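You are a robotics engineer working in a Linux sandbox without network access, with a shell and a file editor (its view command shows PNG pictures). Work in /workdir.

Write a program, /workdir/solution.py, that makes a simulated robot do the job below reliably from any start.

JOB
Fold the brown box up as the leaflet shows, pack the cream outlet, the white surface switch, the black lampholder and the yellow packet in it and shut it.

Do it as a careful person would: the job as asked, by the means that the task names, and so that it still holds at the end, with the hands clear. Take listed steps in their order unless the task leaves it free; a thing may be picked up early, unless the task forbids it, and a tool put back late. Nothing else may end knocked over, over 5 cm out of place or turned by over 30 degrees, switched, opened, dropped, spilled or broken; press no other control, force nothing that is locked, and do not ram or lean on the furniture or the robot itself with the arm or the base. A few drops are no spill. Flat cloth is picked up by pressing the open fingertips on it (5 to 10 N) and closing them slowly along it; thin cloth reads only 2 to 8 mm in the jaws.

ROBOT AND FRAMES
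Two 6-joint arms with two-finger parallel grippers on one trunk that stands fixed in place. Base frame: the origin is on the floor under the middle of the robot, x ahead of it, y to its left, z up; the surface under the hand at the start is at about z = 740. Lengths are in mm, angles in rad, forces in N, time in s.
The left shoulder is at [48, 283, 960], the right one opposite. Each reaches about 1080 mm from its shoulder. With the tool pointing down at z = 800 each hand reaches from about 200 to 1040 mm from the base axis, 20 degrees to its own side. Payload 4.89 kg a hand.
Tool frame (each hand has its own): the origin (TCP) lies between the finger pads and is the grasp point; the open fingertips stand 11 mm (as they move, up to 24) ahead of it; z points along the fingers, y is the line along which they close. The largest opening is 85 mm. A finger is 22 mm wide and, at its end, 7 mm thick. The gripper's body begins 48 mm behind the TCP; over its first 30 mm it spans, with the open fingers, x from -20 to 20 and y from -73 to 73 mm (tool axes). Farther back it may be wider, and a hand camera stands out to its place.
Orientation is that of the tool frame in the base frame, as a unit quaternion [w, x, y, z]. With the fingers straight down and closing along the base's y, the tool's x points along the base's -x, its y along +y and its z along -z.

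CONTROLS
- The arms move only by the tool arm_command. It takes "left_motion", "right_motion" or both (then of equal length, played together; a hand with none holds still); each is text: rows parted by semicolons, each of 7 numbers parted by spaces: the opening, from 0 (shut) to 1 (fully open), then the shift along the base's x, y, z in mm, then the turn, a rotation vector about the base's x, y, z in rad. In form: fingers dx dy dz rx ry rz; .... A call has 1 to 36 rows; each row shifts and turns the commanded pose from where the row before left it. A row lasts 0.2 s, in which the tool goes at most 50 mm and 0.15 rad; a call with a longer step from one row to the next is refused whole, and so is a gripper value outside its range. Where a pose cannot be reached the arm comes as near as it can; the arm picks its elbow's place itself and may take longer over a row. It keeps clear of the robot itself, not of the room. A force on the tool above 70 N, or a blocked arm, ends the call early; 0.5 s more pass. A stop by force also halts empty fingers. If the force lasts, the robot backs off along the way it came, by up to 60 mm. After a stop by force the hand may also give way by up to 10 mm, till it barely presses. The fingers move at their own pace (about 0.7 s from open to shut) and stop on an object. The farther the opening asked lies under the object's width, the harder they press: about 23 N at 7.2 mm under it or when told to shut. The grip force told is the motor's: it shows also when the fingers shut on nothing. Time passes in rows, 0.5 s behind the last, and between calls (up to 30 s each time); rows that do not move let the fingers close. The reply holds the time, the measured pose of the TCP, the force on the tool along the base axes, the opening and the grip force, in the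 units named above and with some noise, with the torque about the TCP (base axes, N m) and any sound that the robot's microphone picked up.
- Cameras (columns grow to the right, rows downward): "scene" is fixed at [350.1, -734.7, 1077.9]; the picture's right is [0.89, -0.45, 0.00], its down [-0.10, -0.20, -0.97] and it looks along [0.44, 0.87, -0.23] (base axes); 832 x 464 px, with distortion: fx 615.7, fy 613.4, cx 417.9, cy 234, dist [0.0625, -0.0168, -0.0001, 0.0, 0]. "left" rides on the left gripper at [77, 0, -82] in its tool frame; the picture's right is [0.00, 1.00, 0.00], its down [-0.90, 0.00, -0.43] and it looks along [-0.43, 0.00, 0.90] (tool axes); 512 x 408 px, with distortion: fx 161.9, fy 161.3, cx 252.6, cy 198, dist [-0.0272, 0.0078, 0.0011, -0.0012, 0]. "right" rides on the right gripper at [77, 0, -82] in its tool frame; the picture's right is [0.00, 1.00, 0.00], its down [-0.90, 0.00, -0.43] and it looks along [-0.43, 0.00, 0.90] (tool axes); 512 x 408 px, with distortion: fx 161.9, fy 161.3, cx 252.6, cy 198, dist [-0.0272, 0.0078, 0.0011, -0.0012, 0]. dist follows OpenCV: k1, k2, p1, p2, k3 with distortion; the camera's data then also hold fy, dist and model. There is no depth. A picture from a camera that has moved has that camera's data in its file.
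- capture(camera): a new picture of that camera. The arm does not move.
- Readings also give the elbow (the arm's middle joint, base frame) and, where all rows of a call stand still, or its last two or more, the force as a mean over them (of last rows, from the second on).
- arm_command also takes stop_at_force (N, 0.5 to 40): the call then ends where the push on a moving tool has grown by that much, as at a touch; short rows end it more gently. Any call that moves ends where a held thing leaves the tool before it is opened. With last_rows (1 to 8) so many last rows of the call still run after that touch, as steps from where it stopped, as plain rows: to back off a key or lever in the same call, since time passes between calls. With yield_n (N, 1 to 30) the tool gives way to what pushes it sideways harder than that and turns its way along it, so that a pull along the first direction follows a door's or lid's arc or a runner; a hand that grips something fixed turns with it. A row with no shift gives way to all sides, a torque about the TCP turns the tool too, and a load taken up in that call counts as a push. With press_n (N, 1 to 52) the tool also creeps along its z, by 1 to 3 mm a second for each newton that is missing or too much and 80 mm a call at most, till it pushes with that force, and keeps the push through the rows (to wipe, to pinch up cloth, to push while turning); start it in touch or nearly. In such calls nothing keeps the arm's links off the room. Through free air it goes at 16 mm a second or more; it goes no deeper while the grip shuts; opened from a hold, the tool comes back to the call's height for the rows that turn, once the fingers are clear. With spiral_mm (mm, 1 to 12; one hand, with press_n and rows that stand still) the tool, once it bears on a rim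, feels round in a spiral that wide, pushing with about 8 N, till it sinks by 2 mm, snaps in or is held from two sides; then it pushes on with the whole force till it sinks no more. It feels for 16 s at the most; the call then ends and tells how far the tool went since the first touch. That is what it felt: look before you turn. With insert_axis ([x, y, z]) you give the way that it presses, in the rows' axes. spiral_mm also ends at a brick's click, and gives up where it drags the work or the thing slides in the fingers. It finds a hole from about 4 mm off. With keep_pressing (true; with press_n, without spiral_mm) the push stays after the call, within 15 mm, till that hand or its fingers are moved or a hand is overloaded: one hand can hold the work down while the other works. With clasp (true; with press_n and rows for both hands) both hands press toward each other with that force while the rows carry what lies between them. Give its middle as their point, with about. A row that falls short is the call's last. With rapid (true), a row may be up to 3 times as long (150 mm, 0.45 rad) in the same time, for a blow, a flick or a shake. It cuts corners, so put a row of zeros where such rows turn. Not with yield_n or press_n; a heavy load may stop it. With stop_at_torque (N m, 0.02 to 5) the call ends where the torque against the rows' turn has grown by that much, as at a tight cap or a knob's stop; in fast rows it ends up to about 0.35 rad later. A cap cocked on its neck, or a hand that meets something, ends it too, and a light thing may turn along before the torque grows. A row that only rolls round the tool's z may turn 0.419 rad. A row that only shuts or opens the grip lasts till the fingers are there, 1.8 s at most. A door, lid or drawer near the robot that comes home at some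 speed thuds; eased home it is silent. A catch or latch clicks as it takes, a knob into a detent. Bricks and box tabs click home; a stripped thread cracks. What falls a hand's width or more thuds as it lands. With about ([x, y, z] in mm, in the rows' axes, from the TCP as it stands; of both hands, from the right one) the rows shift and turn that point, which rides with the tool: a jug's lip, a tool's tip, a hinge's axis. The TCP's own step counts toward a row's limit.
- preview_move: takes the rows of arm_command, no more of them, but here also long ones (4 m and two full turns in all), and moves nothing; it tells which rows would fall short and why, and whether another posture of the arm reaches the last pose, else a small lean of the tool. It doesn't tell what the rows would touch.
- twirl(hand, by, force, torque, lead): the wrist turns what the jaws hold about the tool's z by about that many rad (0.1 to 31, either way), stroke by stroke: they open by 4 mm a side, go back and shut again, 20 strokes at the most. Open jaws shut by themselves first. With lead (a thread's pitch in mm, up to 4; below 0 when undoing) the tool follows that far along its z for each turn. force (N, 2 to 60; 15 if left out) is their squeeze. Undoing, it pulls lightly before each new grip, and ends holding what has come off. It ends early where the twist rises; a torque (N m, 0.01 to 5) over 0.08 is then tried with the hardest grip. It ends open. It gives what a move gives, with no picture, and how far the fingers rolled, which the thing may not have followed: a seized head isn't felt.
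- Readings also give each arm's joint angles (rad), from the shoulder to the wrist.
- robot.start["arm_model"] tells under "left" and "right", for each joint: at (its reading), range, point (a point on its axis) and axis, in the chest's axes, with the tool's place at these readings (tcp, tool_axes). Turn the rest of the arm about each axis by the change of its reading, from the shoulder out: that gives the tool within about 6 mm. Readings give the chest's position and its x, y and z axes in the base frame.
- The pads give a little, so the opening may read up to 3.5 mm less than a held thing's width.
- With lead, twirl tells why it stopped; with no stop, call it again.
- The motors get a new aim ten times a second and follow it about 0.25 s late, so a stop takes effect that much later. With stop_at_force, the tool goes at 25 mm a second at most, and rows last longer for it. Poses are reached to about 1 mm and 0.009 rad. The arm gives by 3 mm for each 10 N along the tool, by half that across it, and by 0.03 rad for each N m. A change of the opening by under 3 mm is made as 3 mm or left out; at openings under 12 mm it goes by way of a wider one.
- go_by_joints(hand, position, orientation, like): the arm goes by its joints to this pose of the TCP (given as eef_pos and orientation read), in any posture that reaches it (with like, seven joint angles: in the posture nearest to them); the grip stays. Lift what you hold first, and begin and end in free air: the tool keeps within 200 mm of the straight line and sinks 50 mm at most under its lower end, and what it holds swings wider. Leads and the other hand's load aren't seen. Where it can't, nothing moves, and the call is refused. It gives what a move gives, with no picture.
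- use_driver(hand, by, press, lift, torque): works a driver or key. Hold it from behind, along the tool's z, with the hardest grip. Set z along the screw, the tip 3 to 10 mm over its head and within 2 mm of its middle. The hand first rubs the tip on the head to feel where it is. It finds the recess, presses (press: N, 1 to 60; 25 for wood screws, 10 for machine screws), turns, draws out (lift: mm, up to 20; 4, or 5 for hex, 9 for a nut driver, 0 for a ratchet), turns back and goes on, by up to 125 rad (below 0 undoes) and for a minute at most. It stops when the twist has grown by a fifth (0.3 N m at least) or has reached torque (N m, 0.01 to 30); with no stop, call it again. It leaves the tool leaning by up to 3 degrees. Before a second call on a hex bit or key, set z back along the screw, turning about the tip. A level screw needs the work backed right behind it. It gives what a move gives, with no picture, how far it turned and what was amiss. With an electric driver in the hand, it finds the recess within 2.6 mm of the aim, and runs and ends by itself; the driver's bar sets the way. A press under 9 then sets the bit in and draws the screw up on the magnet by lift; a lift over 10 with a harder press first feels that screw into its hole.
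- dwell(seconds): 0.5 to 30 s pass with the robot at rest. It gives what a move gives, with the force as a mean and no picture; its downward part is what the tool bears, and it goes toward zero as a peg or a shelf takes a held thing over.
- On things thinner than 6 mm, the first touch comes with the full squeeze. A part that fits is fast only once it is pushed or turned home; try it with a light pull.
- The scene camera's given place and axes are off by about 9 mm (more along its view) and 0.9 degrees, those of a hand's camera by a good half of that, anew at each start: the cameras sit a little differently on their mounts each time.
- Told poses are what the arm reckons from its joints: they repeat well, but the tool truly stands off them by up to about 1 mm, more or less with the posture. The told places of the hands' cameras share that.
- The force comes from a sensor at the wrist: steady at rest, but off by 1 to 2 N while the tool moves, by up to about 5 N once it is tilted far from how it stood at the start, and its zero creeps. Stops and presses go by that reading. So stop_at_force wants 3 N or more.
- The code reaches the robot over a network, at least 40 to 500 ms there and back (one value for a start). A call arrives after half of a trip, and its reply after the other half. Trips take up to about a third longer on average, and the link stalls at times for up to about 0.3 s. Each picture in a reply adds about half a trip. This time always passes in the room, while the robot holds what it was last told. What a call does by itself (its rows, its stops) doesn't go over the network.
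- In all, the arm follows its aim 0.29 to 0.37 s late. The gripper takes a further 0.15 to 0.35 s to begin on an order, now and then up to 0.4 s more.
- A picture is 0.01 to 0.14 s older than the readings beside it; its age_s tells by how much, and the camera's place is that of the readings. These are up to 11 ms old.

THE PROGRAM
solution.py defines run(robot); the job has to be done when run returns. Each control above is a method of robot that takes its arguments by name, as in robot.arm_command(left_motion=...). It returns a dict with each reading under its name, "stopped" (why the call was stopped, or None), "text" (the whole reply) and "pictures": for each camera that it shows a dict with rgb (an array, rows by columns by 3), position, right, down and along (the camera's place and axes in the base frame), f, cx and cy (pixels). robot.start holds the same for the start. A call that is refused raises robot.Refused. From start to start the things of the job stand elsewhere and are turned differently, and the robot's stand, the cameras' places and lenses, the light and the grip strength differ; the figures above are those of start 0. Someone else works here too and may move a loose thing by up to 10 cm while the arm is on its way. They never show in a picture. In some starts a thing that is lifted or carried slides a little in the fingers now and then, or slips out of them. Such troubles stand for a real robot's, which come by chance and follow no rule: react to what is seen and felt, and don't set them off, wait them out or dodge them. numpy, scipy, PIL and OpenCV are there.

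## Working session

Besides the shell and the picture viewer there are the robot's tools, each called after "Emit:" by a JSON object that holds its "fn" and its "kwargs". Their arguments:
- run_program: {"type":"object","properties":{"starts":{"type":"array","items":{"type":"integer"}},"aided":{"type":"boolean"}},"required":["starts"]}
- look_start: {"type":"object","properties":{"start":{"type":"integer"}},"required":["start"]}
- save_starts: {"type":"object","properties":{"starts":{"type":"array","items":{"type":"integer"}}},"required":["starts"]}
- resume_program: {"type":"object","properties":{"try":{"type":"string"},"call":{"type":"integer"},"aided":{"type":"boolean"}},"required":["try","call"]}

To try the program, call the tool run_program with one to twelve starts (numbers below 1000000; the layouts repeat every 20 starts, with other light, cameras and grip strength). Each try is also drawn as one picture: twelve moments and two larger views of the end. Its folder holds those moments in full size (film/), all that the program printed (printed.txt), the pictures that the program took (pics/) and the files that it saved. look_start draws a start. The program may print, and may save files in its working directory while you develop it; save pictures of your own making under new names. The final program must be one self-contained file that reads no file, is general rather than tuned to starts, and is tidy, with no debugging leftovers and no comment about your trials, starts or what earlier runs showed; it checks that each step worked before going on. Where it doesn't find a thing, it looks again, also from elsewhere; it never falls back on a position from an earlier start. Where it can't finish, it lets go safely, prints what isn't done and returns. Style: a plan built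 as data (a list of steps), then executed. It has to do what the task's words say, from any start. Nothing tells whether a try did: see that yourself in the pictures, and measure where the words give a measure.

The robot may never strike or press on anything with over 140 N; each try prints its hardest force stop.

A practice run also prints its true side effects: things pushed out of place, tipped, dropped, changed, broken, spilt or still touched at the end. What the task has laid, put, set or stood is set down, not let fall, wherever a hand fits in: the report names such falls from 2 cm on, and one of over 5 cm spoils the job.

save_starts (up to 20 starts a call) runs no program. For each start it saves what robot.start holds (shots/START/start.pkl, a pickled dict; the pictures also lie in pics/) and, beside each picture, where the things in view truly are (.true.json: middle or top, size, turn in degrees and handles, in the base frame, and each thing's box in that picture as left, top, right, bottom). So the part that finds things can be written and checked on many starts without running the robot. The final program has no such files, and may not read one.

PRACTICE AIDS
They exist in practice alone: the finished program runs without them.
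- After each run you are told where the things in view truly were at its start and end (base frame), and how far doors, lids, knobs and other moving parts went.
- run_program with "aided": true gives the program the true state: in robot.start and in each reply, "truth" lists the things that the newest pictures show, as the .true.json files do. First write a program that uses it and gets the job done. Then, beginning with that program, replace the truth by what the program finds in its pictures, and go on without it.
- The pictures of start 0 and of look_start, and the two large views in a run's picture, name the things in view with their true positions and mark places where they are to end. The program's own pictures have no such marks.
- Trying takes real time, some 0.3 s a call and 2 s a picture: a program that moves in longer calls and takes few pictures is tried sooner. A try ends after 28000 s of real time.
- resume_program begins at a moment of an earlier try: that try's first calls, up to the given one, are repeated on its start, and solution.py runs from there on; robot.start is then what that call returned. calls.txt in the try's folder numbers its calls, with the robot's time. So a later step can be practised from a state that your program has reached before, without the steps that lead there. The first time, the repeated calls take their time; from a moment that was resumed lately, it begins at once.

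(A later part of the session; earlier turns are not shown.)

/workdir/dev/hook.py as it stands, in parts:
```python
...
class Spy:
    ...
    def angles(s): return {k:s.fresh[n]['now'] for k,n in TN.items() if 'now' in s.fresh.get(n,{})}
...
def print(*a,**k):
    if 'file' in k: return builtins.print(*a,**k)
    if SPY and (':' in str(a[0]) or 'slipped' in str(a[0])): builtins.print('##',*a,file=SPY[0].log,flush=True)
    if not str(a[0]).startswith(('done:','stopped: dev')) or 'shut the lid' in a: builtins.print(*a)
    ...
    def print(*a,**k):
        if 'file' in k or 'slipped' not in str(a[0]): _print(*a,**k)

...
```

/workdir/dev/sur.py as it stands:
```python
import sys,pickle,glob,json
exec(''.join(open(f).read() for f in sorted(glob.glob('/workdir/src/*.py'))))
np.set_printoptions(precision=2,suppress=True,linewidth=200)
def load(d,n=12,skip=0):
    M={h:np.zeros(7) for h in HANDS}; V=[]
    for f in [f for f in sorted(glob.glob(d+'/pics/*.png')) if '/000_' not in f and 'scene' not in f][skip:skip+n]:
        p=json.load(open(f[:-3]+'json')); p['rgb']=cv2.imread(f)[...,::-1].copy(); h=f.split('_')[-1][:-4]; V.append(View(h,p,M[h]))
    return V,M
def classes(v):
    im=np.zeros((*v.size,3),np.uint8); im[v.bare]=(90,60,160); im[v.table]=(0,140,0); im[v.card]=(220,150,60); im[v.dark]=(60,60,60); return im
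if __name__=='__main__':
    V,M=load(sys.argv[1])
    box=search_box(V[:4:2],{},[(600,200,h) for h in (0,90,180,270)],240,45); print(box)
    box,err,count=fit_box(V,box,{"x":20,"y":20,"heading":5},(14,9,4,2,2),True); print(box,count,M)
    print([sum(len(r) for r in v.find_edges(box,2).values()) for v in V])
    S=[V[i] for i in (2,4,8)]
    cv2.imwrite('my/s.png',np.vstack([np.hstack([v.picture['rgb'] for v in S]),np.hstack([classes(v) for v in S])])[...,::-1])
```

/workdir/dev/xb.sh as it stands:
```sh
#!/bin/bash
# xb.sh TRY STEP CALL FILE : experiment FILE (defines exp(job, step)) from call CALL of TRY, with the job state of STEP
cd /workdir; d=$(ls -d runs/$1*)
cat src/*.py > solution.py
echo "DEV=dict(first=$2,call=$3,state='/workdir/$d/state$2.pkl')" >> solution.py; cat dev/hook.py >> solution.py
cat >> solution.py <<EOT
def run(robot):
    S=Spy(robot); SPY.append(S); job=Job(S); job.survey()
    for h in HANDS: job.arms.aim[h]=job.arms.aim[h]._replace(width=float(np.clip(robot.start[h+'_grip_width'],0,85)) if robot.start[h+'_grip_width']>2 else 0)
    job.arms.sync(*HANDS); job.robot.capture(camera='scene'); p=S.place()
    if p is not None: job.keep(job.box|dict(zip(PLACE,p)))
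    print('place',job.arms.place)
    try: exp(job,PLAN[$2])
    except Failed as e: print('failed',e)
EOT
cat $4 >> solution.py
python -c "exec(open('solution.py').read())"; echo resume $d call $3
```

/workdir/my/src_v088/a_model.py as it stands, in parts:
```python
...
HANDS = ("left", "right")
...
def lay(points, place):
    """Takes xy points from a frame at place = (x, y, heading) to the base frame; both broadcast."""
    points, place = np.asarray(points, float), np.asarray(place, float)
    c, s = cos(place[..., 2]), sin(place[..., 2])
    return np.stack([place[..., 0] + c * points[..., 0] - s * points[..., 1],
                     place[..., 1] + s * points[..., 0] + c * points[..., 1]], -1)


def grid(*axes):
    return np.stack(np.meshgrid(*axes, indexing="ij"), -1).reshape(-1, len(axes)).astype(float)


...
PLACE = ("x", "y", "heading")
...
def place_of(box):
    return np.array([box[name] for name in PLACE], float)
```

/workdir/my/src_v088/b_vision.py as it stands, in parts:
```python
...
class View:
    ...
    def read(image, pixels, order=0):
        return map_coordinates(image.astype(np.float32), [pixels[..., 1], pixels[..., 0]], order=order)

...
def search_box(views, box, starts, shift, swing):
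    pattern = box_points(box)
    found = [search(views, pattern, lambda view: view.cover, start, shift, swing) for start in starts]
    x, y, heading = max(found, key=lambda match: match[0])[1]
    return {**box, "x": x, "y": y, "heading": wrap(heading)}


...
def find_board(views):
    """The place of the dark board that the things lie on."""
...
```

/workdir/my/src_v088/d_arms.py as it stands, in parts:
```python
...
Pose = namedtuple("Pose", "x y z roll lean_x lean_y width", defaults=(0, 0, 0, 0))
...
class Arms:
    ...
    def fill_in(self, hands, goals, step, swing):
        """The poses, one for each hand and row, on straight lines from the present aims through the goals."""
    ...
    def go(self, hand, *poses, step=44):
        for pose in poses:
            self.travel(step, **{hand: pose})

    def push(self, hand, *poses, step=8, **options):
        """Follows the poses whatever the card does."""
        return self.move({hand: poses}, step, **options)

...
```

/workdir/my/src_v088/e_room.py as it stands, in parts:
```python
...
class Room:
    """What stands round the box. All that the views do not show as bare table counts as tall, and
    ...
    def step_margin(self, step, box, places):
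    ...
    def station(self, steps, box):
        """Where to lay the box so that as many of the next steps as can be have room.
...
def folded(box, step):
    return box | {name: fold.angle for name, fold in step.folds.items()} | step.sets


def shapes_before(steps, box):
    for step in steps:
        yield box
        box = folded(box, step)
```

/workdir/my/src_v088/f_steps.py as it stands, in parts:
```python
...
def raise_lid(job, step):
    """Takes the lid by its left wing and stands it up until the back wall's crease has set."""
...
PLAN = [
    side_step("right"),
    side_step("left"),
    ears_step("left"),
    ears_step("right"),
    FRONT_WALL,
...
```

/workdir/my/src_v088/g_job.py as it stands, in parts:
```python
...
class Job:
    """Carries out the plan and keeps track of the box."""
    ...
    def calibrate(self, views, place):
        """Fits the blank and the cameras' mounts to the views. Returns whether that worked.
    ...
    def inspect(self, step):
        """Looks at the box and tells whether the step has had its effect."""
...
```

View /workdir/my/a.png

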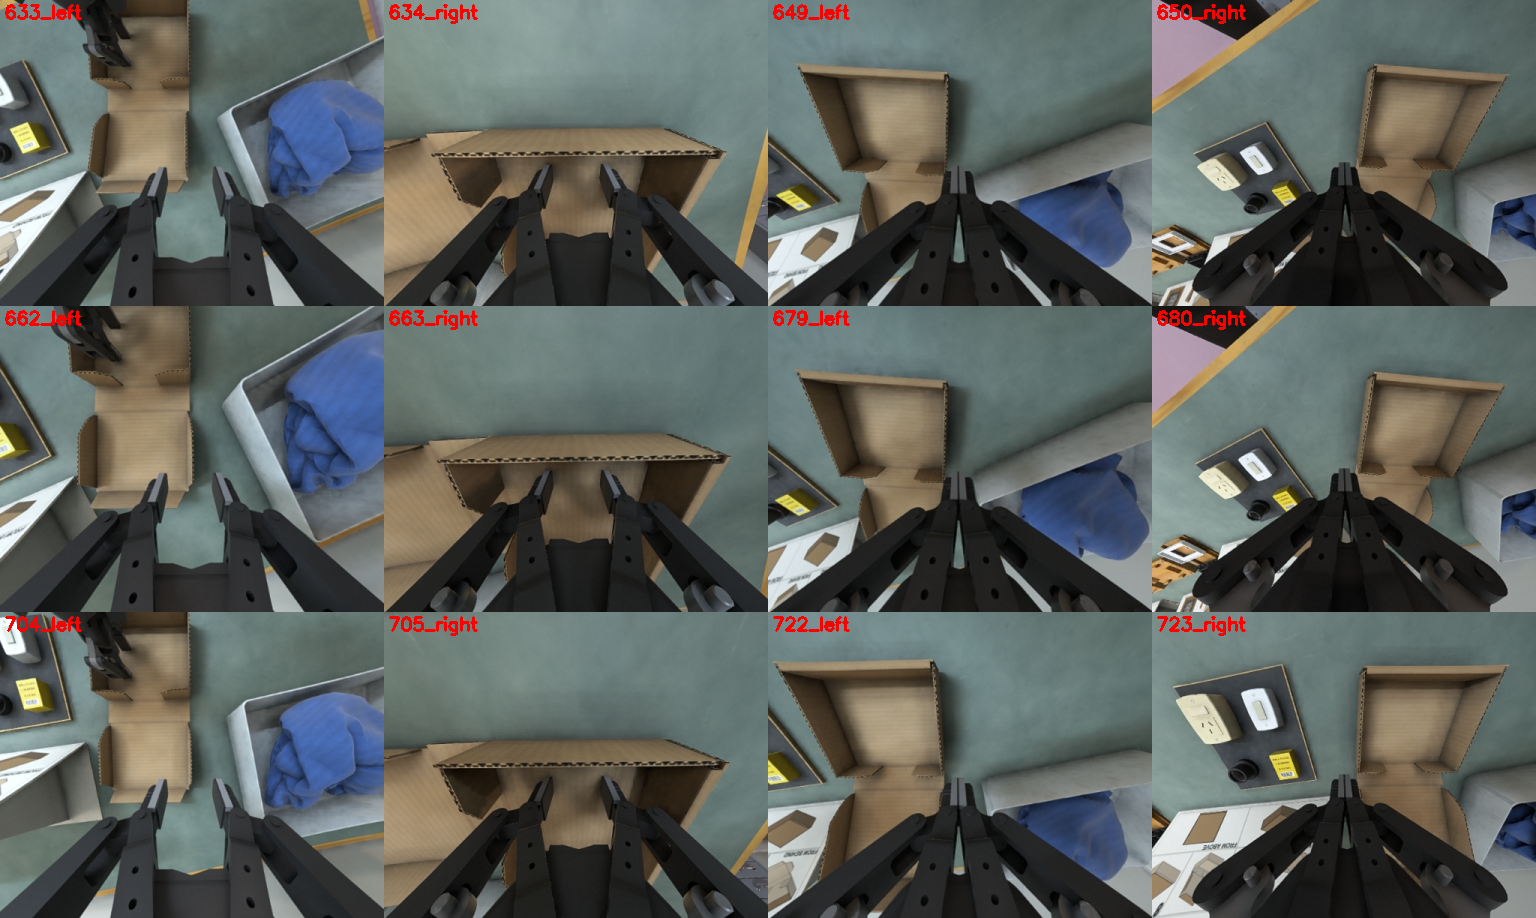

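```bash
cd /workdir && cat > dev/mkstate.py <<'E'
# mkstate.py runs/DIR STEP... : job state pickles for a try that ran without the hook
import sys
argv=sys.argv; __name__='x'
exec(open('/workdir/dev/sur.py').read())
d=argv[1]; V,M=load(d)
job=Job.__new__(Job); job.mounts=M; job.arms=type('A',(),{})()
place=place_of(search_box(V[:4:2],{},grid([600],[200],[0,90,180,270]),240,45))
assert job.calibrate(V,place)
board=find_board(V[1:4:2])[1]; room=Room(V,job.box,board)
for s in map(int,argv[2:]):
    box=list(shapes_before(PLAN,job.box))[s]
    pickle.dump(dict(mounts=M,box=box,board=board,room=room.__dict__,loaded=s>12,aim={h:(0,0,0,0,0,0,0) for h in HANDS}),open(f'{d}/state{s}.pkl','wb'))
print(job.box,M)
E
python dev/mkstate.py runs/089_start516 11 & python dev/mkstate.py runs/089_start504 14; wait
cat > dev/e_516.py <<'E'
def exp(job, step):
    arms, hand = job.arms, step.hand
    job.pin = lambda step: None
    A = job.robot.angles(); print(A)
    job.box.update({k: A[k] for k in ('back wall', 'lid') if k in A})
    arms.aim['left'] = arms.aim['left']._replace(width=44)
    r = job.robot.r; orig = r.arm_command
    class P:
        start = r.start; Refused = r.Refused
        def __getattr__(s, n):
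            def call(**kw):
                o = getattr(r, n)(**kw)
                if n == 'arm_command': print(len(kw['left_motion'].split(';')), o['stopped'], o['left_joint angles'], o['right_joint angles'], o['left_elbow'], o['right_elbow'])
                return o
            return call
    job.robot.r = P()
    raise_lid(job, step)
E
dev/xb.sh 089_start516 11 578 dev/e_516.py
```

```text
{'x': np.float64(525.873929664841), 'y': np.float64(265.86478968402025), 'heading': np.float64(-8.327365238424365)} {'left': array([ 0.35, -0.26,  8.3 ,  0.22, -0.  ,  0.61,  0.1 ]), 'right': array([-1.62,  0.8 , -2.93,  0.01, -0.34,  0.75, -0.2 ])}
{'x': np.float64(494.7151699470339), 'y': np.float64(106.0124927873035), 'heading': np.float64(-3.4990043950340532)} {'left': array([-2.13,  3.34,  2.56, -0.2 , -0.16, -0.1 , -0.08]), 'right': array([-0.29,  5.04,  5.84,  0.33,  0.44,  0.06, -0.96])}
resume runs/089_start516 call 578
```

Emit:
{"fn": "resume_program", "kwargs": {"try": "089_start516", "call": 578, "aided": true}}

```text
start 516: the program ran to its end; ended at 1306 s after 9 calls; force stops 0; side effects: set box is still touched; picture: runs/090_start516/film.png
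truly, at the start (base frame, mm): brown box middle [526.0, 266.0, 741.0], turned -98.0 degrees; cream outlet middle [453.0, -52.0, 765.0], turned 86.0 degrees; brown box inside top [528.0, 266.0, 743.0], turned -98.0 degrees; white surface switch middle [459.0, 39.0, 763.0], turned 86.0 degrees; black lampholder middle [557.0, -60.0, 766.0], turned 86.0 degrees; yellow packet middle [564.0, 32.0, 761.0], turned 86.0 degrees; card box leaflet middle [753.0, -126.0, 873.0], turned -96.0 degrees; brown box left side middle [543.0, 381.0, 741.0], turned to 0.0 degrees (shut 90.0, open 0.0); brown box left back ear middle [647.0, 365.0, 741.0], turned to 0.0 degrees (shut 90.0, open 0.0); brown box left front ear middle [436.0, 396.0, 741.0], turned to -0.0 degrees (shut 90.0, open 0.0); brown box back wall middle [631.0, 251.0, 741.0], turned to -0.0 degrees (shut 90.0, open 0.0); black module frame middle [710.0, -445.0, 761.0], turned -90.0 degrees; brown box front wall middle [421.0, 281.0, 741.0], turned to -0.0 degrees (shut 90.0, open 0.0); brown box wall top middle [393.0, 285.0, 741.0], turned to -0.0 degrees (shut 90.0, open 0.0); white face plate middle [590.0, -445.0, 757.0], turned -90.0 degrees; brown box left lid wing middle [749.0, 340.0, 741.0], turned to 0.0 degrees (shut 90.0, open 0.0)
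truly, at the end (base frame, mm): brown box middle [518.0, 341.0, 741.0], turned -118.0 degrees; cream outlet middle [453.0, -52.0, 765.0], turned 86.0 degrees; brown box inside top [519.0, 341.0, 743.0], turned -118.0 degrees; white surface switch middle [459.0, 39.0, 763.0], turned 86.0 degrees; black lampholder middle [557.0, -60.0, 766.0], turned 86.0 degrees; yellow packet middle [564.0, 32.0, 761.0], turned 86.0 degrees; brown box right side middle [474.0, 260.0, 766.0], turned to 89.0 degrees (shut 90.0, open 0.0); brown box right front ear middle [419.0, 323.0, 767.0], turned to 89.6 degrees (shut 90.0, open 0.0); brown box inner wall middle [452.0, 377.0, 767.0], turned to 93.1 degrees (shut 90.0, open 0.0); brown box front wall middle [446.0, 380.0, 766.0], turned to 89.4 degrees (shut 90.0, open 0.0); brown box wall top middle [449.0, 379.0, 791.0], turned to 86.0 degrees (shut 90.0, open 0.0); brown box right back ear middle [557.0, 247.0, 766.0], turned to 87.7 degrees (shut 90.0, open 0.0); brown box left lid wing middle [744.0, 322.0, 773.0], turned to 80.2 degrees (shut 90.0, open 0.0); brown box back wall middle [611.0, 291.0, 745.0], turned to 7.7 degrees (shut 90.0, open 0.0); brown box left back ear middle [618.0, 361.0, 766.0], turned to 87.1 degrees (shut 90.0, open 0.0); brown box left front ear middle [478.0, 434.0, 767.0], turned to 89.6 degrees (shut 90.0, open 0.0)
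truly, parts that move: brown box left side turns from 90 (shut) to 0 (open) degrees: 0 at the start, 0 to 134.8 on the way, 89 at the end; brown box left back ear turns from 90 (shut) to 0 (open) degrees: 0 at the start, -1.1 to 154.7 on the way, 87.1 at the end; brown box left front ear turns from 90 (shut) to 0 (open) degrees: -0 at the start, -1.1 to 154.4 on the way, 89.6 at the end; brown box back wall turns from 90 (shut) to 0 (open) degrees: -0 at the start, -0 to 73.6 on the way, 7.7 at the end; brown box front wall turns from 90 (shut) to 0 (open) degrees: -0 at the start, -0 to 92.1 on the way, 89.4 at the end; brown box wall top turns from 90 (shut) to 0 (open) degrees: -0 at the start, -0 to 87 on the way, 86 at the end; brown box left lid wing turns from 90 (shut) to 0 (open) degrees: 0 at the start, 0 to 157.3 on the way, 80.2 at the end; brown box inner wall turns from 90 (shut) to 0 (open) degrees: -0 at the start, -0 to 108.7 on the way, 93.1 at the end
place [498.4 341.8 -24.2]
{'front wall': 89.4, 'wall top': 86.0, 'inner wall': 93.1, 'left side': 89.0, 'right side': 89.0, 'left front ear': 89.6, 'right front ear': 89.6, 'left back ear': 87.2, 'right back ear': 87.8, 'back wall': 6.7}
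3 None [-0.058, 0.639, 0.0, 1.45, 1.976, 1.628, -0.476] [0.885, 1.049, 0.0, 0.967, 2.021, 1.569, -0.262] [312.9, 427.9, 1301.0] [288.0, -131.0, 1172.0]
11 None [-0.061, 0.691, 0.0, 1.506, 2.084, 1.628, -0.48] [0.885, 1.049, 0.0, 0.967, 2.021, 1.569, -0.262] [331.0, 430.1, 1286.9] [288.0, -131.0, 1172.0]
7 None [-0.056, 0.686, 0.0, 1.51, 2.084, 1.63, -0.473] [0.883, 1.049, 0.0, 0.967, 2.023, 1.567, -0.265] [329.0, 427.9, 1289.1] [288.0, -131.0, 1172.0]
33 None [-0.154, 0.468, 0.0, 1.883, 2.553, 1.44, -0.562] [0.89, 1.045, 0.0, 0.976, 2.037, 1.58, -0.26] [250.0, 442.1, 1339.1] [286.0, -130.0, 1173.0]
  584> left hand out of reach, approached as far as the arm can: row 11 (row 11: the arm would meet the other arm; short by 6.0 mm and 0.035 rad)
  584> the right wrist leant on something, up to 48 N
  584> hardest press of base, trunk or arm so far: 48 N
  585> the left forearm leant on something, up to 20 N
  585> hardest press of base, trunk or arm so far: 48 N
15 stopped in row 15 (left hand): the held thing left the tool; the commanded pose is now the measured one [0.005, 0.862, 0.0, 1.045, 1.585, 1.709, -0.394] [0.888, 1.052, 0.0, 0.967, 2.047, 1.602, -0.258] [383.2, 412.1, 1236.1] [288.0, -129.1, 1171.0]
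  586> the left forearm leant on something, up to 20 N
  586> hardest press of base, trunk or arm so far: 48 N
17 stopped in row 13 (right hand): the arm was blocked (hand on the other arm); the commanded pose is now the measured one [-0.171, 0.419, 0.0, 1.904, 2.569, 1.412, -0.569] [0.888, 1.054, 0.0, 0.958, 2.028, 1.6, -0.258] [232.1, 443.0, 1348.0] [287.1, -129.0, 1170.1]
  587> the left forearm leant on something, up to 37 N
  587> hardest press of base, trunk or arm so far: 48 N
failed stopped in row 13 (right hand): the arm was blocked (hand on the other arm); the commanded pose is now the measured one
```

```bash
cd /workdir; grep -h -B1 "out of reach\|leant" runs/0{61,67,79,87}_*/trace.txt | cut -c1-200 | head -40; grep -c "out of reach" runs/0{61,67,69,78,79,87}_*/trace.txt | grep -v ":0"; cat runs/090_start516/trace.txt | cut -c1-160; cat dev/armarm.py; python - <<'E'
import pickle,glob
s=pickle.load(open(sorted(glob.glob('/workdir/shots/*/start.pkl'))[0],'rb'))
print(s['arm_model']['left']); print([k for k in s])
E
```

```text
runs/069_start333/trace.txt:9
runs/078_start328/trace.txt:12
## {'front wall': 89.4, 'wall top': 86.0, 'inner wall': 93.1, 'left side': 89.0, 'right side': 89.0, 'left front ear': 89.6, 'right front ear': 89.6, 'left back
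581 1280s  l(211,92,94.6 r0 l7,0 w44) f[-1,0,0] [r36] F89 T86 I93 Rs89 Rf90 Rb88 B7 lid8 Lw94 fl66 
582 1283s stop_at_force l(205,92,45.0 r-0 l7,0 w44) f[-1,0,-1] [r36]  
583 1285s  l(205,88,45.0 r0 l7,-0 w3) f[-1,1,-1] [r36] Lw90 
584 1289s  l(181,89,86.4 r0 l-14,-0 w3) f[0,0,-2] [r32] B28 
  584> left hand out of reach, approached as far as the arm can: row 11 (row 11: the arm would meet the other arm; short by 6.0 mm and 0.035 rad)
  584> the right wrist leant on something, up to 48 N
  584> hardest press of base, trunk or arm so far: 48 N
585 1300s seconds l(181,89,86.3 r0 l-14,-0 w3) f[-1,0,-3] r(-4,-44,2.6 r90 l-1,-1 w54) f[2,-2,34]  
  585> the left forearm leant on something, up to 20 N
  585> hardest press of base, trunk or arm so far: 48 N
586 1303s  l(251,87,85.6 r0 l20,0 w0) f[-2,1,-1] [r36] Lf90 B8 Lw80 STOP
  586> the left forearm leant on something, up to 20 N
  586> hardest press of base, trunk or arm so far: 48 N
587 1306s  l(180,93,109.7 r0 l-17,-0 w0) f[1,-1,-1] [r11] Lb87 STOP
  587> the left forearm leant on something, up to 37 N
  587> hardest press of base, trunk or arm so far: 48 N
import sys,pickle,glob,re
exec(''.join(open(f).read() for f in sorted(glob.glob('/workdir/src/*.py'))))
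np.set_printoptions(precision=0,suppress=True,linewidth=220)
def caps(hand,pose):
    s=SIDE[hand]; A=tool_axes(pose); T=tcp(pose); W3=T-A[:,2]*242; B=np.array([*ARM_BASE[hand],960.])
    d=W3[:2]-B[:2]; a=np.arctan2(d[1],d[0])+s*np.arcsin(127/np.linalg.norm(d)); u=np.array([np.cos(a),np.sin(a),0]); n=s*np.array([np.sin(a),-np.cos(a),0])
    ax=np.cross(n,A[:,2]); ax/=np.linalg.norm(ax); ax*=np.sign(ax@u+1e-6) if abs(A[2,2])>.2 else np.sign(np.cross(n,[0,0,-1])@u)
    W2=W3-100*ax; W1=W2-127*n; r,h=(W1-B)@u,W1[2]-960; L=min(np.hypot(r,h),816)
    e=np.arctan2(h,r)+np.arccos((425**2+L*L-392**2)/(2*425*L)); E=B+425*(np.cos(e)*u+[0,0,np.sin(e)])
    w=pose.width/2
    return {'upper':(B+138*n,E+138*n,50),'elbow':(E+20*n,E+140*n,55),'fore':(E,W1,38),'w1':(W1-20*n,W1+120*n,40),'w2':(W2-20*ax,W3,40),'w3':(W3-20*A[:,2],W3+100*A[:,2],40),
      'body':(T-A[:,2]*130,T-A[:,2]*95,40),'cam':(T+A@(77,-8,-90),T+A@(77,8,-90),24),'link':(T+A@(0,-30-w*.55,-55),T+A@(0,30+w*.55,-55),19),'f1':(T+A@(0,w+8,-30),T+A@(0,w,12),11),'f2':(T+A@(0,-w-8,-30),T+A@(0,-w,12),11)}
def segs(P,Q):
    a,b,c,d=P[:,None,0],P[:,None,1],Q[None,:,0],Q[None,:,1]; u=b-a; v=d-c; t=np.full((len(P),len(Q),1),.5)
    for _ in range(12):
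        s=np.clip(((c+t*v-a)*u).sum(-1,keepdims=True)/(u*u).sum(-1,keepdims=True),0,1); t=np.clip(((a+s*u-c)*v).sum(-1,keepdims=True)/(v*v).sum(-1,keepdims=True),0,1)
    return np.linalg.norm(a+s*u-c-t*v,axis=-1)
def gap(l,r,place):
    L,R=caps('left',shifted(l,place)),caps('right',shifted(r,place))
    D=segs(*(np.array([c[:2] for c in C.values()]) for C in (L,R)))-np.add.outer(*([c[2] for c in C.values()] for C in (L,R)))
    i,j=np.unravel_index(D.argmin(),D.shape); return D[i,j],list(L)[i],list(R)[j]
def parse(d):
    cur={}; place=np.zeros(3); step=-1
    for line in open(d+'/trace.txt'):
        m=re.match(r'\[(\d+)\]',line)
        new=None
        if m: step=int(m[1]); new=place_of(pickle.load(open(f'{d}/state{step}.pkl','rb'))['box'])
        m=re.match(r' +\d+ at \[(.*?)\]',line)
        if m: new=np.array(m[1].split(),float)
        if new is not None: place=new
        ms=re.findall(r' ([lr])\((\S+),(\S+),(\S+) r(\S+) l(\S+),(\S+) w(\S+)\)',line)
        for h,*v in ms: cur[h]=shifted(Pose(*map(float,v)),place)
        if ms and len(cur)==2:
            inv=(*lay(-place[:2],(0,0,-place[2])),-place[2])
            yield step,int(line.split()[0]),place,shifted(cur['l'],inv),shifted(cur['r'],inv)
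if __name__=='__main__':
    for d in sorted(f for t in sys.argv[1:] for f in glob.glob(f'runs/{t}*')):
        met={int(m) for m in re.findall(r'(\d+)> .*meet the other',open(d+'/trace.txt').read())}; best={}; o=''
        for step,n,place,l,r in parse(d):
            g=gap(l,r,place)
            if n in met: o+=f' MET{n}:{g[0]:.0f}{g[1]}/{g[2]}'
            if g[0]<best.get(step,(999,))[0]: best[step]=(*g,n)
        print(d[5:],' '.join(f'{k}:{g[0]:.0f}{g[1]}/{g[2]}' for k,g in best.items() if g[0]<30),o[:300])
{'at': [0.08622, -0.06894, 0.0, 1.80694, 1.738, 1.56923, 0.08814], 'range': [[-2.96706, 2.96706], [-1.65806, 1.95477], [0.0, 0.0], [0.03491, 2.86234], [-1.15192, 4.76475], [-2.96706, 2.96706], [-3.05433, 3.05433]], 'point': [[60.0, 420.0, 0.0], [48.1, 282.5, 0.0], [48.1, 282.5, 0.0], [30.3, 415.5, 424.0], [415.4, 382.3, 358.7], [404.4, 255.8, 358.7], [504.0, 247.0, 258.7]], 'axis': [[0.0, 0.0, -1.0], [0.086, 0.9963, 0.0], [0.0, 0.0, 0.0], [0.086, 0.9963, 0.0], [-0.086, -0.9963, 0.0], [0.9963, -0.086, -0.0001], [0.0002, 0.0015, 1.0]], 'slides': [False, False, False, False, False, False, False], 'tcp': [504.0, 246.8, 116.7], 'tool_axes': [[-1.0, -0.0021, 0.0002], [-0.0021, 1.0, -0.0015], [-0.0002, -0.0015, -1.0]]}
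['stopped', 'text', 'time_s', 'left_eef_pos', 'left_orientation', 'left_ft_force', 'left_torque', 'left_grip_width', 'left_grasp_force', 'left_joint angles', 'left_elbow', 'right_eef_pos', 'right_orientation', 'right_ft_force', 'right_torque', 'right_grip_width', 'right_grasp_force', 'right_joint angles', 'right_elbow', 'chest position', 'chest axes', 'pictures', 'arm_model']
```

View /workdir/runs/090_start516/film.png

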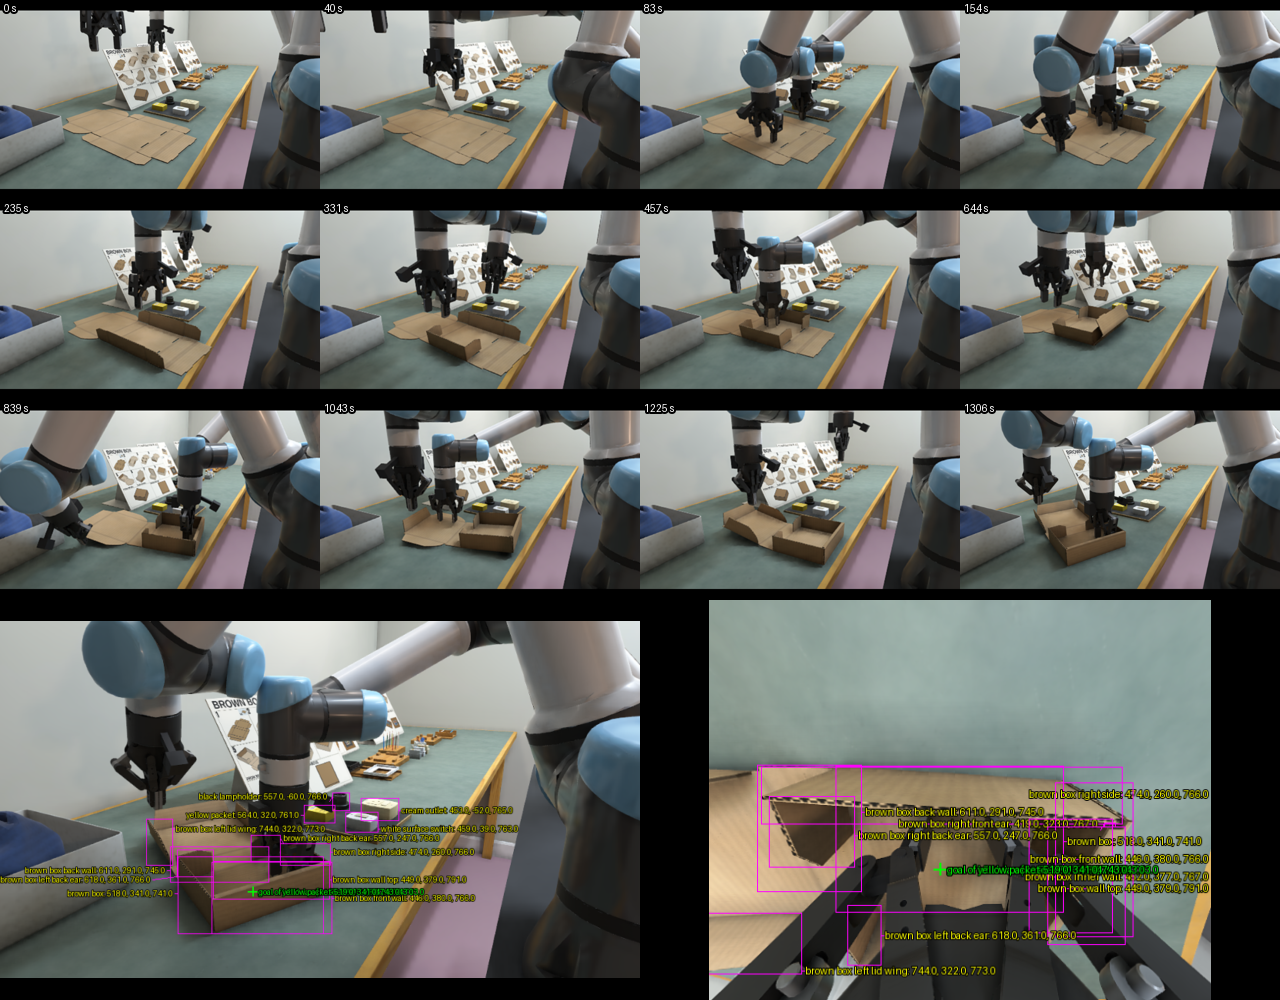

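```bash
cd /workdir && cat > dev/armaudit.py <<'E'
# dense box-frame paths of every step (mock robot) against the capsule model, over box places
__name__='x'
exec(open('/workdir/dev/armarm.py').read())
ROWS=[]
class Mock(Arms):
    def __init__(s): s.place=np.zeros(3); s.aim={'left':Pose(-5,80,130),'right':Pose(-5,-80,130)}; s.reading={h+'_grip_width':0 for h in HANDS}
    def measured(s,h): return s.aim[h]
    def in_base(s,h,p): return p
    def force(s,h): return np.array([*(5*np.sign(s.aim[h][:2])),0])
    def wait(s,t): pass
    def move(s,paths,step,swing=7.5,still=0,carrying=False,**o):
        for poses in s.fill_in(paths,[list(p) for p in zip(*paths.values())],25,7.5):
            s.aim.update(zip(paths,poses)); ROWS.append((s.aim['left'],s.aim['right']))
        return False
    def press(s,h,p,f,**o): s.push(h,p)
job=Job.__new__(Job); job.arms=Mock(); job.view=lambda h:None; job.locate=lambda v,b,h=():b; job.box=dict(x=0,y=0,heading=0); job.homes={}; job.board=np.array([60,-300,0.])
def reach(hand,item,*a): job.arms.go(hand,Pose(60,-260,150,width=85)); return Pose(60,-260,24)
job.reach_for=reach; spot_item=lambda *a:1; take=lambda a,h,i,g:(a.go(h,g),i.width)[1]
PATHS=[]
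for st in PLAN:
    ROWS.clear(); st.action(job,st); job.inspect(st); PATHS.append(list(ROWS))
BOXES=list(shapes_before(PLAN,dict(x=0,y=0,heading=0)))
def worst(i,place):
    return min(((*gap(l,r,place),k) for k,(l,r) in enumerate(PATHS[i])),key=lambda g:g[0])
class Open(Room):
    def __init__(s): s.edge=0
    def gap(s,kind,points,places): return np.full(lay(points,places).shape[:-1],999.)
E
cat > /tmp/t3.py <<'E'
exec(open('/workdir/dev/armaudit.py').read())
import time
print([len(p) for p in PATHS]); t=time.time()
print(worst(11,np.array([498.4,341.8,-24.2])),time.time()-t)
print(gap(Pose(181,89,86.4,0,-14,0,3),Pose(-4,-44,2.6,90,0,0,54),np.array([498.4,341.8,-24.2])))
for d in sorted(glob.glob('runs/0[678][179]_*')):
    try: p=place_of(pickle.load(open(d+'/state12.pkl','rb'))['box'])
    except Exception as e: continue
    g=worst(11,p); print(d[5:],p,round(g[0]),g[1:3],np.array(PATHS[11][g[3]][0]))
E
python /tmp/t3.py; python dev/armarm.py 078_start328 069_start333 079_start328 087_start44
```

```text
[122, 122, 148, 148, 133, 160, 163, 75, 128, 127, 127, 110, 53, 48, 47, 48, 179]
(np.float64(-5.035174741243267), 'w2', 'w3', 48) 0.13390421867370605
(np.float64(1.3597334962891097), 'w2', 'w3')
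061_start100 [592. 226.  -9.] 36 ('link', 'link') [155.  80. 130.   0.   0.   0.  44.]
061_start101 [428.  18.  13.] 36 ('link', 'link') [155.  80. 130.   0.   0.   0.  44.]
061_start106 [462. 185.  23.] 36 ('link', 'link') [155.  80. 130.   0.   0.   0.  44.]
061_start111 [563. 179.  12.] 36 ('link', 'link') [155.  80. 130.   0.   0.   0.  44.]
067_start303 [585. 178.   2.] 36 ('link', 'link') [155.  80. 130.   0.   0.   0.  44.]
067_start304 [436.  63.  13.] 36 ('link', 'link') [155.  80. 130.   0.   0.   0.  44.]
067_start307 [465. 154.  13.] 36 ('link', 'link') [155.  80. 130.   0.   0.   0.  44.]
067_start309 [556.  91.  10.] 36 ('link', 'link') [155.  80. 130.   0.   0.   0.  44.]
067_start312 [504.  33.   8.] 36 ('link', 'link') [155.  80. 130.   0.   0.   0.  44.]
067_start314 [413.  95.  11.] 36 ('link', 'link') [155.  80. 130.   0.   0.   0.  44.]
067_start315 [610. 101.   9.] 36 ('link', 'link') [155.  80. 130.   0.   0.   0.  44.]
067_start319 [552. 157.   6.] 36 ('link', 'link') [155.  80. 130.   0.   0.   0.  44.]
069_start322 [536. 175.   7.] 36 ('link', 'link') [155.  80. 130.   0.   0.   0.  44.]
069_start325 [522. 189.   8.] 36 ('link', 'link') [155.  80. 130.   0.   0.   0.  44.]
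069_start330 [592. 219.  -1.] 36 ('link', 'link') [155.  80. 130.   0.   0.   0.  44.]
069_start333 [543. 221.   6.] 36 ('link', 'link') [155.  80. 130.   0.   0.   0.  44.]
069_start336 [532. 272. -10.] 28 ('w2', 'w3') [174.  88.  94.   0. -18.   0.   0.]
069_start337 [509. 167.  10.] 36 ('link', 'link') [155.  80. 130.   0.   0.   0.  44.]
069_start338 [509. 126.   9.] 36 ('link', 'link') [155.  80. 130.   0.   0.   0.  44.]
079_start328 [543. 115.   5.] 36 ('link', 'link') [155.  80. 130.   0.   0.   0.  44.]
079_start420 [581. 218.   0.] 36 ('link', 'link') [155.  80. 130.   0.   0.   0.  44.]
079_start423 [584. 159.   8.] 36 ('link', 'link') [155.  80. 130.   0.   0.   0.  44.]
079_start430 [597. 171.   9.] 36 ('link', 'link') [155.  80. 130.   0.   0.   0.  44.]
079_start431 [556. 185.  11.] 36 ('link', 'link') [155.  80. 130.   0.   0.   0.  44.]
079_start435 [595.  87.   9.] 36 ('link', 'link') [155.  80. 130.   0.   0.   0.  44.]
079_start436 [532. 278. -10.] 27 ('w2', 'w3') [174.  88.  94.   0. -18.   0.   0.]
079_start439 [545. 128.  10.] 36 ('link', 'link') [155.  80. 130.   0.   0.   0.  44.]
081_start423 [584. 159.   8.] 36 ('link', 'link') [155.  80. 130.   0.   0.   0.  44.]
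087_start444 [440.  35.  20.] 36 ('link', 'link') [155.  80. 130.   0.   0.   0.  44.]
087_start446 [460. 187.  25.] 36 ('link', 'link') [155.  80. 130.   0.   0.   0.  44.]
087_start447 [472. 150.  16.] 36 ('link', 'link') [155.  80. 130.   0.   0.   0.  44.]
087_start449 [541.  92.   8.] 36 ('link', 'link') [155.  80. 130.   0.   0.   0.  44.]
087_start452 [503.  34.   9.] 36 ('link', 'link') [155.  80. 130.   0.   0.   0.  44.]
087_start454 [436.  41.  20.] 36 ('link', 'link') [155.  80. 130.   0.   0.   0.  44.]
087_start457 [500. 176.  11.] 36 ('link', 'link') [155.  80. 130.   0.   0.   0.  44.]
069_start333 4:19w3/w2 7:25cam/w3 8:18w2/w3 14:3w2/w3  MET650:35upper/cam MET651:35upper/cam MET652:35upper/cam MET679:3w2/w3 MET680:3w2/w3 MET681:3w2/w3 MET709:40upper/cam MET710:41upper/cam MET711:41upper/cam
078_start328 4:-3w3/w2 5:7w3/w2  MET233:-3w3/w2 MET234:-3w3/w2 MET265:-0w3/w2 MET318:11w3/w2 MET319:11w3/w2 MET320:11w3/w2 MET321:11w3/w2 MET322:11w3/w2 MET323:11w3/w2 MET324:11w3/w2 MET325:11w3/w2 MET326:11w3/w2
079_start328 4:13w3/w2 5:29w3/w2 7:25cam/w3 8:16cam/body 
087_start441  
087_start444 4:19w3/w2 7:23cam/w3 8:17cam/body 
087_start446 4:17w3/w2 7:24cam/w3 8:15cam/body 
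087_start447 4:27w3/w2 7:25cam/w3 8:16cam/body 
087_start449 7:24cam/w3 8:18cam/body /workdir/dev/armarm.py:6: RuntimeWarning: invalid value encountered in arcsin
  d=W3[:2]-B[:2]; a=np.arctan2(d[1],d[0])+s*np.arcsin(127/np.linalg.norm(d)); u=np.array([np.cos(a),np.sin(a),0]); n=s*np.array([np.sin(a),-np.cos(a),0])
```

```bash
cd /workdir && cat > /tmp/t4.py <<'E'
exec(open('/workdir/dev/armaudit.py').read()); __name__='__main__'
from multiprocessing import Pool
P=grid(np.arange(400,761,70),np.arange(-20,421,70),[-30,-20,-10,0,10,20,30]).astype(float)
def one(i):
    m=Open().step_margin(PLAN[i]._replace(near=()),BOXES[i],P)
    return [(k,*worst(i,P[k])) for k in np.flatnonzero(m>-1)]
S=[i for i in range(17) if i not in (13,14,15)]
pickle.dump((P,dict(zip(S,Pool(2).map(one,S,1)))),open('my/armaudit.pkl','wb'))
E
cat > /tmp/t5.py <<'E'
exec(open('/workdir/dev/armaudit.py').read())
from collections import Counter
P,R=pickle.load(open('my/armaudit.pkl','rb'))
for i,rs in R.items():
    m=Open().step_margin(PLAN[i],BOXES[i],P); ok=[r for r in rs if m[r[0]]>-1]; bad=[r for r in ok if r[1]<8]
    print(i,PLAN[i].name,len(rs),len(ok),'bad',len(bad),'min',round(min(r[1] for r in ok)))
    for key in Counter(r[2:4] for r in bad):
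        B=[r for r in bad if r[2:4]==key]; w=min(B,key=lambda r:r[1]); Q=np.array([P[r[0]] for r in B])
        print('    ',key,len(B),round(w[1]),'row',w[4],*map(np.array,PATHS[i][w[4]]),'places',Q.min(0),Q.max(0))
E
OMP_NUM_THREADS=1 python /tmp/t4.py 2>/dev/null; python /tmp/t5.py
```

```text
0 raise the right side 268 268 bad 2 min -3
     ('w2', 'w3') 2 -3 row 66 [  0.  55.   3. -90.   0.   0.  60.] [  0. -78.  27.  90.   0.   0.   0.] places [400. 400. -30.] [470. 400. -30.]
1 raise the left side 244 244 bad 3 min -6
     ('w2', 'w3') 3 -6 row 66 [  0.  78.  27. -90.   0.   0.   0.] [  0. -55.   3.  90.   0.   0.  60.] places [400. 400. -30.] [540. 400. -30.]
2 turn in the left ears 192 173 bad 3 min 4
     ('w2', 'w3') 3 4 row 74 [100.  84.   9.   0.   0.   0.  50.] [  0. -55.   3.  90.   0.   0.  60.] places [540. 330. -20.] [610. 400. -10.]
3 turn in the right ears 217 199 bad 5 min 1
     ('upper', 'cam') 1 4 row 28 [  0.  55.   3. -90.   0.   0.  60.] [-135. -135.  130.    0.    0.  -12.   40.] places [400. 400.   0.] [400. 400.   0.]
     ('w2', 'w3') 4 1 row 43 [  0.  55.   3. -90.   0.   0.  60.] [-100.  -84.    9.    0.    0.    0.   50.] places [540. 330. -20.] [680. 400. -10.]
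4 raise the front wall 165 104 bad 10 min 3
     ('w3', 'w2') 10 3 row 76 [-56.  18.  65.   0.   0.   0.   0.] [ 45. -30.   3. 135.   0.   0.  30.] places [470. -20.   0.] [680. 330.  20.]
5 roll in the inner wall 143 87 bad 0 min 19
6 raise the back wall 157 157 bad 15 min -32
     ('w2', 'w3') 8 -11 row 147 [ 40. 150. 130.   0.   0.   0.   0.] [-40. -15. 130.   0.   0.   0.  40.] places [400. 330. -30.] [540. 400. -10.]
     ('elbow', 'w2') 5 -26 row 43 [340.  30.  -5.   0.   0.   0.   0.] [-40. -15.   3.   0.   0.   0.  40.] places [540. 120. -30.] [610. 330. -10.]
     ('fore', 'w3') 2 -32 row 43 [340.  30.  -5.   0.   0.   0.   0.] [-40. -15.   3.   0.   0.   0.  40.] places [610. 260. -30.] [610. 330. -30.]
7 lay the lid down 229 229 bad 32 min -11
     ('w2', 'w3') 32 -11 row 59 [ 40. 150. 130.   0.   0.   0.   0.] [-40. -15. 130.   0.   0.   0.  40.] places [400. 190. -30.] [750. 400.   0.]
8 fold the flap 114 69 bad 3 min 7
     ('w2', 'w3') 3 7 row 77 [282.  35.  29.   0.   0.   0.   0.] [165. -45.   3.  90.   0.   0.  60.] places [400. -20. -30.] [540. 120. -10.]
9 fold the left wing 145 145 bad 0 min 15
10 fold the right wing 171 171 bad 0 min 28
11 stand the lid up 115 115 bad 13 min -22
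     ('w2', 'w3') 13 -22 row 49 [167.  88. 101.   0. -22.   0.   0.] [  0. -45.   3.  90.   0.   0.  50.] places [470. 260. -30.] [610. 400. -10.]
12 pack the cream outlet 103 103 bad 0 min 53
16 shut the lid 127 127 bad 18 min -66
     ('elbow', 'w3') 13 -66 row 46 [217.  35. 117. -90.  15.   0.  76.] [-80. -45.  52.   0. -30.   0.  50.] places [540. -20. -30.] [680. 330.   0.]
     ('upper', 'w3') 4 -51 row 46 [217.  35. 117. -90.  15.   0.  76.] [-80. -45.  52.   0. -30.   0.  50.] places [540.  50. -30.] [610. 190. -20.]
     ('upper', 'w2') 1 1 row 37 [207. 130. 205. -90.  15.   0.  76.] [-80. -45.  52.   0. -30.   0.  50.] places [610. 260. -30.] [610. 260. -30.]
```

```bash
cd /workdir; cat dev/t5r.py; sed -n 1,60p src/a_model.py; ls -d runs/088_* runs/089_* | OMP_NUM_THREADS=1 xargs -P2 -I{} python dev/mkstate.py {} 0 > /dev/null; ls runs/*/state0.pkl | wc -l
```

```text
import sys,time; sys.path.insert(0,'dev')
from surv2 import *
np.set_printoptions(precision=0,suppress=True,linewidth=200)
for d,s in runs():
    if sys.argv[1:] and str(s) not in sys.argv[1:]: continue
    V,st=survey_views(d); xe,yl=xy(s%20); r=Room(V,st['box'],st['board']); box=dict(st['box']); c=corner(r,xe,yl)
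    out=f'{s} {c[0][0]} {c[1][0]}:'
    for i,step in enumerate(PLAN):
        m=r.step_margin(step,box,place_of(box))
        if m<=-1 and i<=12:
            g,served=r.station(PLAN[i:],box); legs=0; worst=99
            while effort(place_of(box),g)>1 and legs<12:
                p=r.next_place(box,g); worst=min(worst,r.card_margin(box,np.linspace(place_of(box),p,8)[1:]).min()); box.update(zip(PLACE,p)); legs+=1
            out+=f' |{i}:n{len(served)} L{legs}({worst:.0f})'; m=r.step_margin(step,box,place_of(box))
        out+=f' {m:.0f}' if i<13 or i==16 else ''; box=folded(box,step)
    print(out)
"""Fold the brown mailer box, pack four things in it and shut it.

One hand pins the card to the table while the other folds. The card springs back, so each crease
is bent past its mark and held. The hand cameras measure the box before and after every step.

Lengths are in mm, angles in degrees. The box frame lies on the table under the middle of the
box's bottom, with x toward the lid and y to the left.
"""
import re
from collections import namedtuple
from contextlib import suppress

import cv2
import numpy as np
from scipy.ndimage import distance_transform_edt, label, map_coordinates
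from scipy.optimize import least_squares
from scipy.spatial.transform import Rotation

TABLE = 740.0
CARD = 2.7
BOARD, BOARD_TOP = np.array([95.0, 110.0]), 10.0
HANDS = ("left", "right")
SIDE = {"left": 1, "right": -1}
OTHER = {"left": "right", "right": "left"}


class Failed(Exception):
    """A step did not have its effect."""


def sin(angle):
    return np.sin(np.radians(angle))


def cos(angle):
    return np.cos(np.radians(angle))


def wrap(angle, period=360):
    return (angle + period / 2) % period - period / 2


def turn(vector):
    return Rotation.from_rotvec(np.radians(vector)).as_matrix()


def lay(points, place):
    """Takes xy points from a frame at place = (x, y, heading) to the base frame; both broadcast."""
    points, place = np.asarray(points, float), np.asarray(place, float)
    c, s = cos(place[..., 2]), sin(place[..., 2])
    return np.stack([place[..., 0] + c * points[..., 0] - s * points[..., 1],
                     place[..., 1] + s * points[..., 0] + c * points[..., 1]], -1)


def grid(*axes):
    return np.stack(np.meshgrid(*axes, indexing="ij"), -1).reshape(-1, len(axes)).astype(float)


def at_height(xy, z):
    return np.concatenate([xy, np.broadcast_to(np.asarray(z, float), xy.shape[:-1])[..., None]], -1)
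73
```

```bash
cd /workdir && cat > dev/plansim.py <<'E'
# the planner on the real maps, with the capsule model's gap of each step at its station
import sys; argv=sys.argv
exec(open('/workdir/dev/armaudit.py').read()); __name__='__main__'
from multiprocessing import Pool
import time,warnings; warnings.simplefilter('ignore')
def one(d):
    st=pickle.load(open(d+'/state0.pkl','rb')); r=Room.__new__(Room); r.__dict__.update(st['room']); box=dict(st['box']); out=d[-3:]+':'; T=0; low=99
    for i,step in enumerate(PLAN):
        m=r.step_margin(step,box,place_of(box))
        if m<=-1 and i<=12:
            t=time.time(); g,served=r.station(PLAN[i:],box); T=max(T,time.time()-t); box.update(zip(PLACE,g))
            out+=f' |{i}+{len(served)}({g[0]:.0f},{g[1]:.0f},{g[2]:.0f})'; m=r.step_margin(step,box,place_of(box))
        if m<5 and i not in (13,14,15): out+=f' m{i}={m:.0f}'
        if i not in (5,10,12,13,14,15):
            w=worst(i,place_of(box))
            if w[0]<12: out+=f' G{i}={w[0]:.0f}{w[1]}/{w[2]}'
        box=folded(box,step)
    return out+f' {T:.0f}s'
for o in Pool(2).imap(one,sorted((f for t in argv[1:] for f in glob.glob(f'runs/{t}*') if glob.glob(f+'/state0.pkl')),key=lambda d:int(d[-3:])%20)): print(o)
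E
OMP_NUM_THREADS=1 python dev/plansim.py 088 089 078_start418 079_start436 069_start336
```

```text
500: |2+4(621,237,-10) |6+2(597,157,15) |8+1(581,205,5) m8=4 |9+1(573,197,0) m10=1 10s
501: |0+6(509,70,0) |6+11(421,14,15) 10s
441: |0+4(457,95,-10) |4+2(513,119,-15) |6+11(425,15,15) 10s
502: |0+6(569,175,-5) |6+4(553,103,15) |10+7(545,167,-5) 10s
503: |2+4(605,256,-10) |6+2(597,160,15) |8+9(581,168,5) 10s
504: |4+2(521,114,0) |6+5(393,90,10) |11+6(441,34,20) 8s
505: m4=4 |5+5(489,182,10) m10=-1 8s
506: m0=0 |3+2(457,174,5) |5+1(553,198,0) |6+4(441,182,10) |10+2(465,190,25) |12+5(465,190,5) 10s
507: m0=1 m1=1 |2+2(497,223,-5) m4=-0 |5+1(561,215,0) |6+11(449,151,15) 13s
508: m0=0 m1=0 |2+15(533,115,5) G4=11w3/w2 8s
509: |0+6(565,175,-15) |6+11(541,87,10) 11s
510: |4+2(621,217,-5) |6+1(605,153,15) |7+1(613,193,15) |8+2(581,161,5) |10+7(589,201,5) 7s
511: |0+17(541,188,10) G4=10w3/w2 11s
512: m0=4 m1=4 m2=4 m3=4 m4=4 G4=11w3/w2 m5=4 |6+11(489,36,10) 5s
513: |2+7(541,220,10) |9+8(541,244,-5) 10s
514: m0=4 m1=4 m2=4 m3=4 |4+1(429,123,-5) |5+1(469,123,0) |6+5(397,91,10) |11+6(437,43,20) 8s
515: m0=2 m1=2 m2=2 |3+3(713,144,-15) |6+4(601,56,15) |10+7(593,80,5) 8s
516: |2+2(481,282,-5) |4+1(553,274,-5) |5+1(569,250,0) |6+2(393,234,10) m8=4 m10=3 |11+1(497,346,-25) G11=-7w2/w3 |12+5(489,242,0) 10s
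436: |2+2(481,282,-5) |4+1(553,274,-5) |5+1(553,242,5) |6+2(409,218,15) m8=1 m9=1 |10+1(393,282,0) |11+1(497,346,-25) G11=-7w2/w3 |12+5(489,242,0) 8s
336: |2+2(485,290,-5) |4+1(557,282,-5) |5+1(581,274,0) |6+4(405,226,15) |10+1(389,274,0) |11+1(517,330,-20) G11=3w2/w3 |12+5(493,242,0) 8s
517: |3+14(489,168,10) G4=12w3/w2 8s
418: m0=0 m1=0 m2=0 m3=0 |4+13(493,139,10) G4=10w3/w2 7s
519: |0+6(573,179,-5) |6+11(541,131,10) 9s
```

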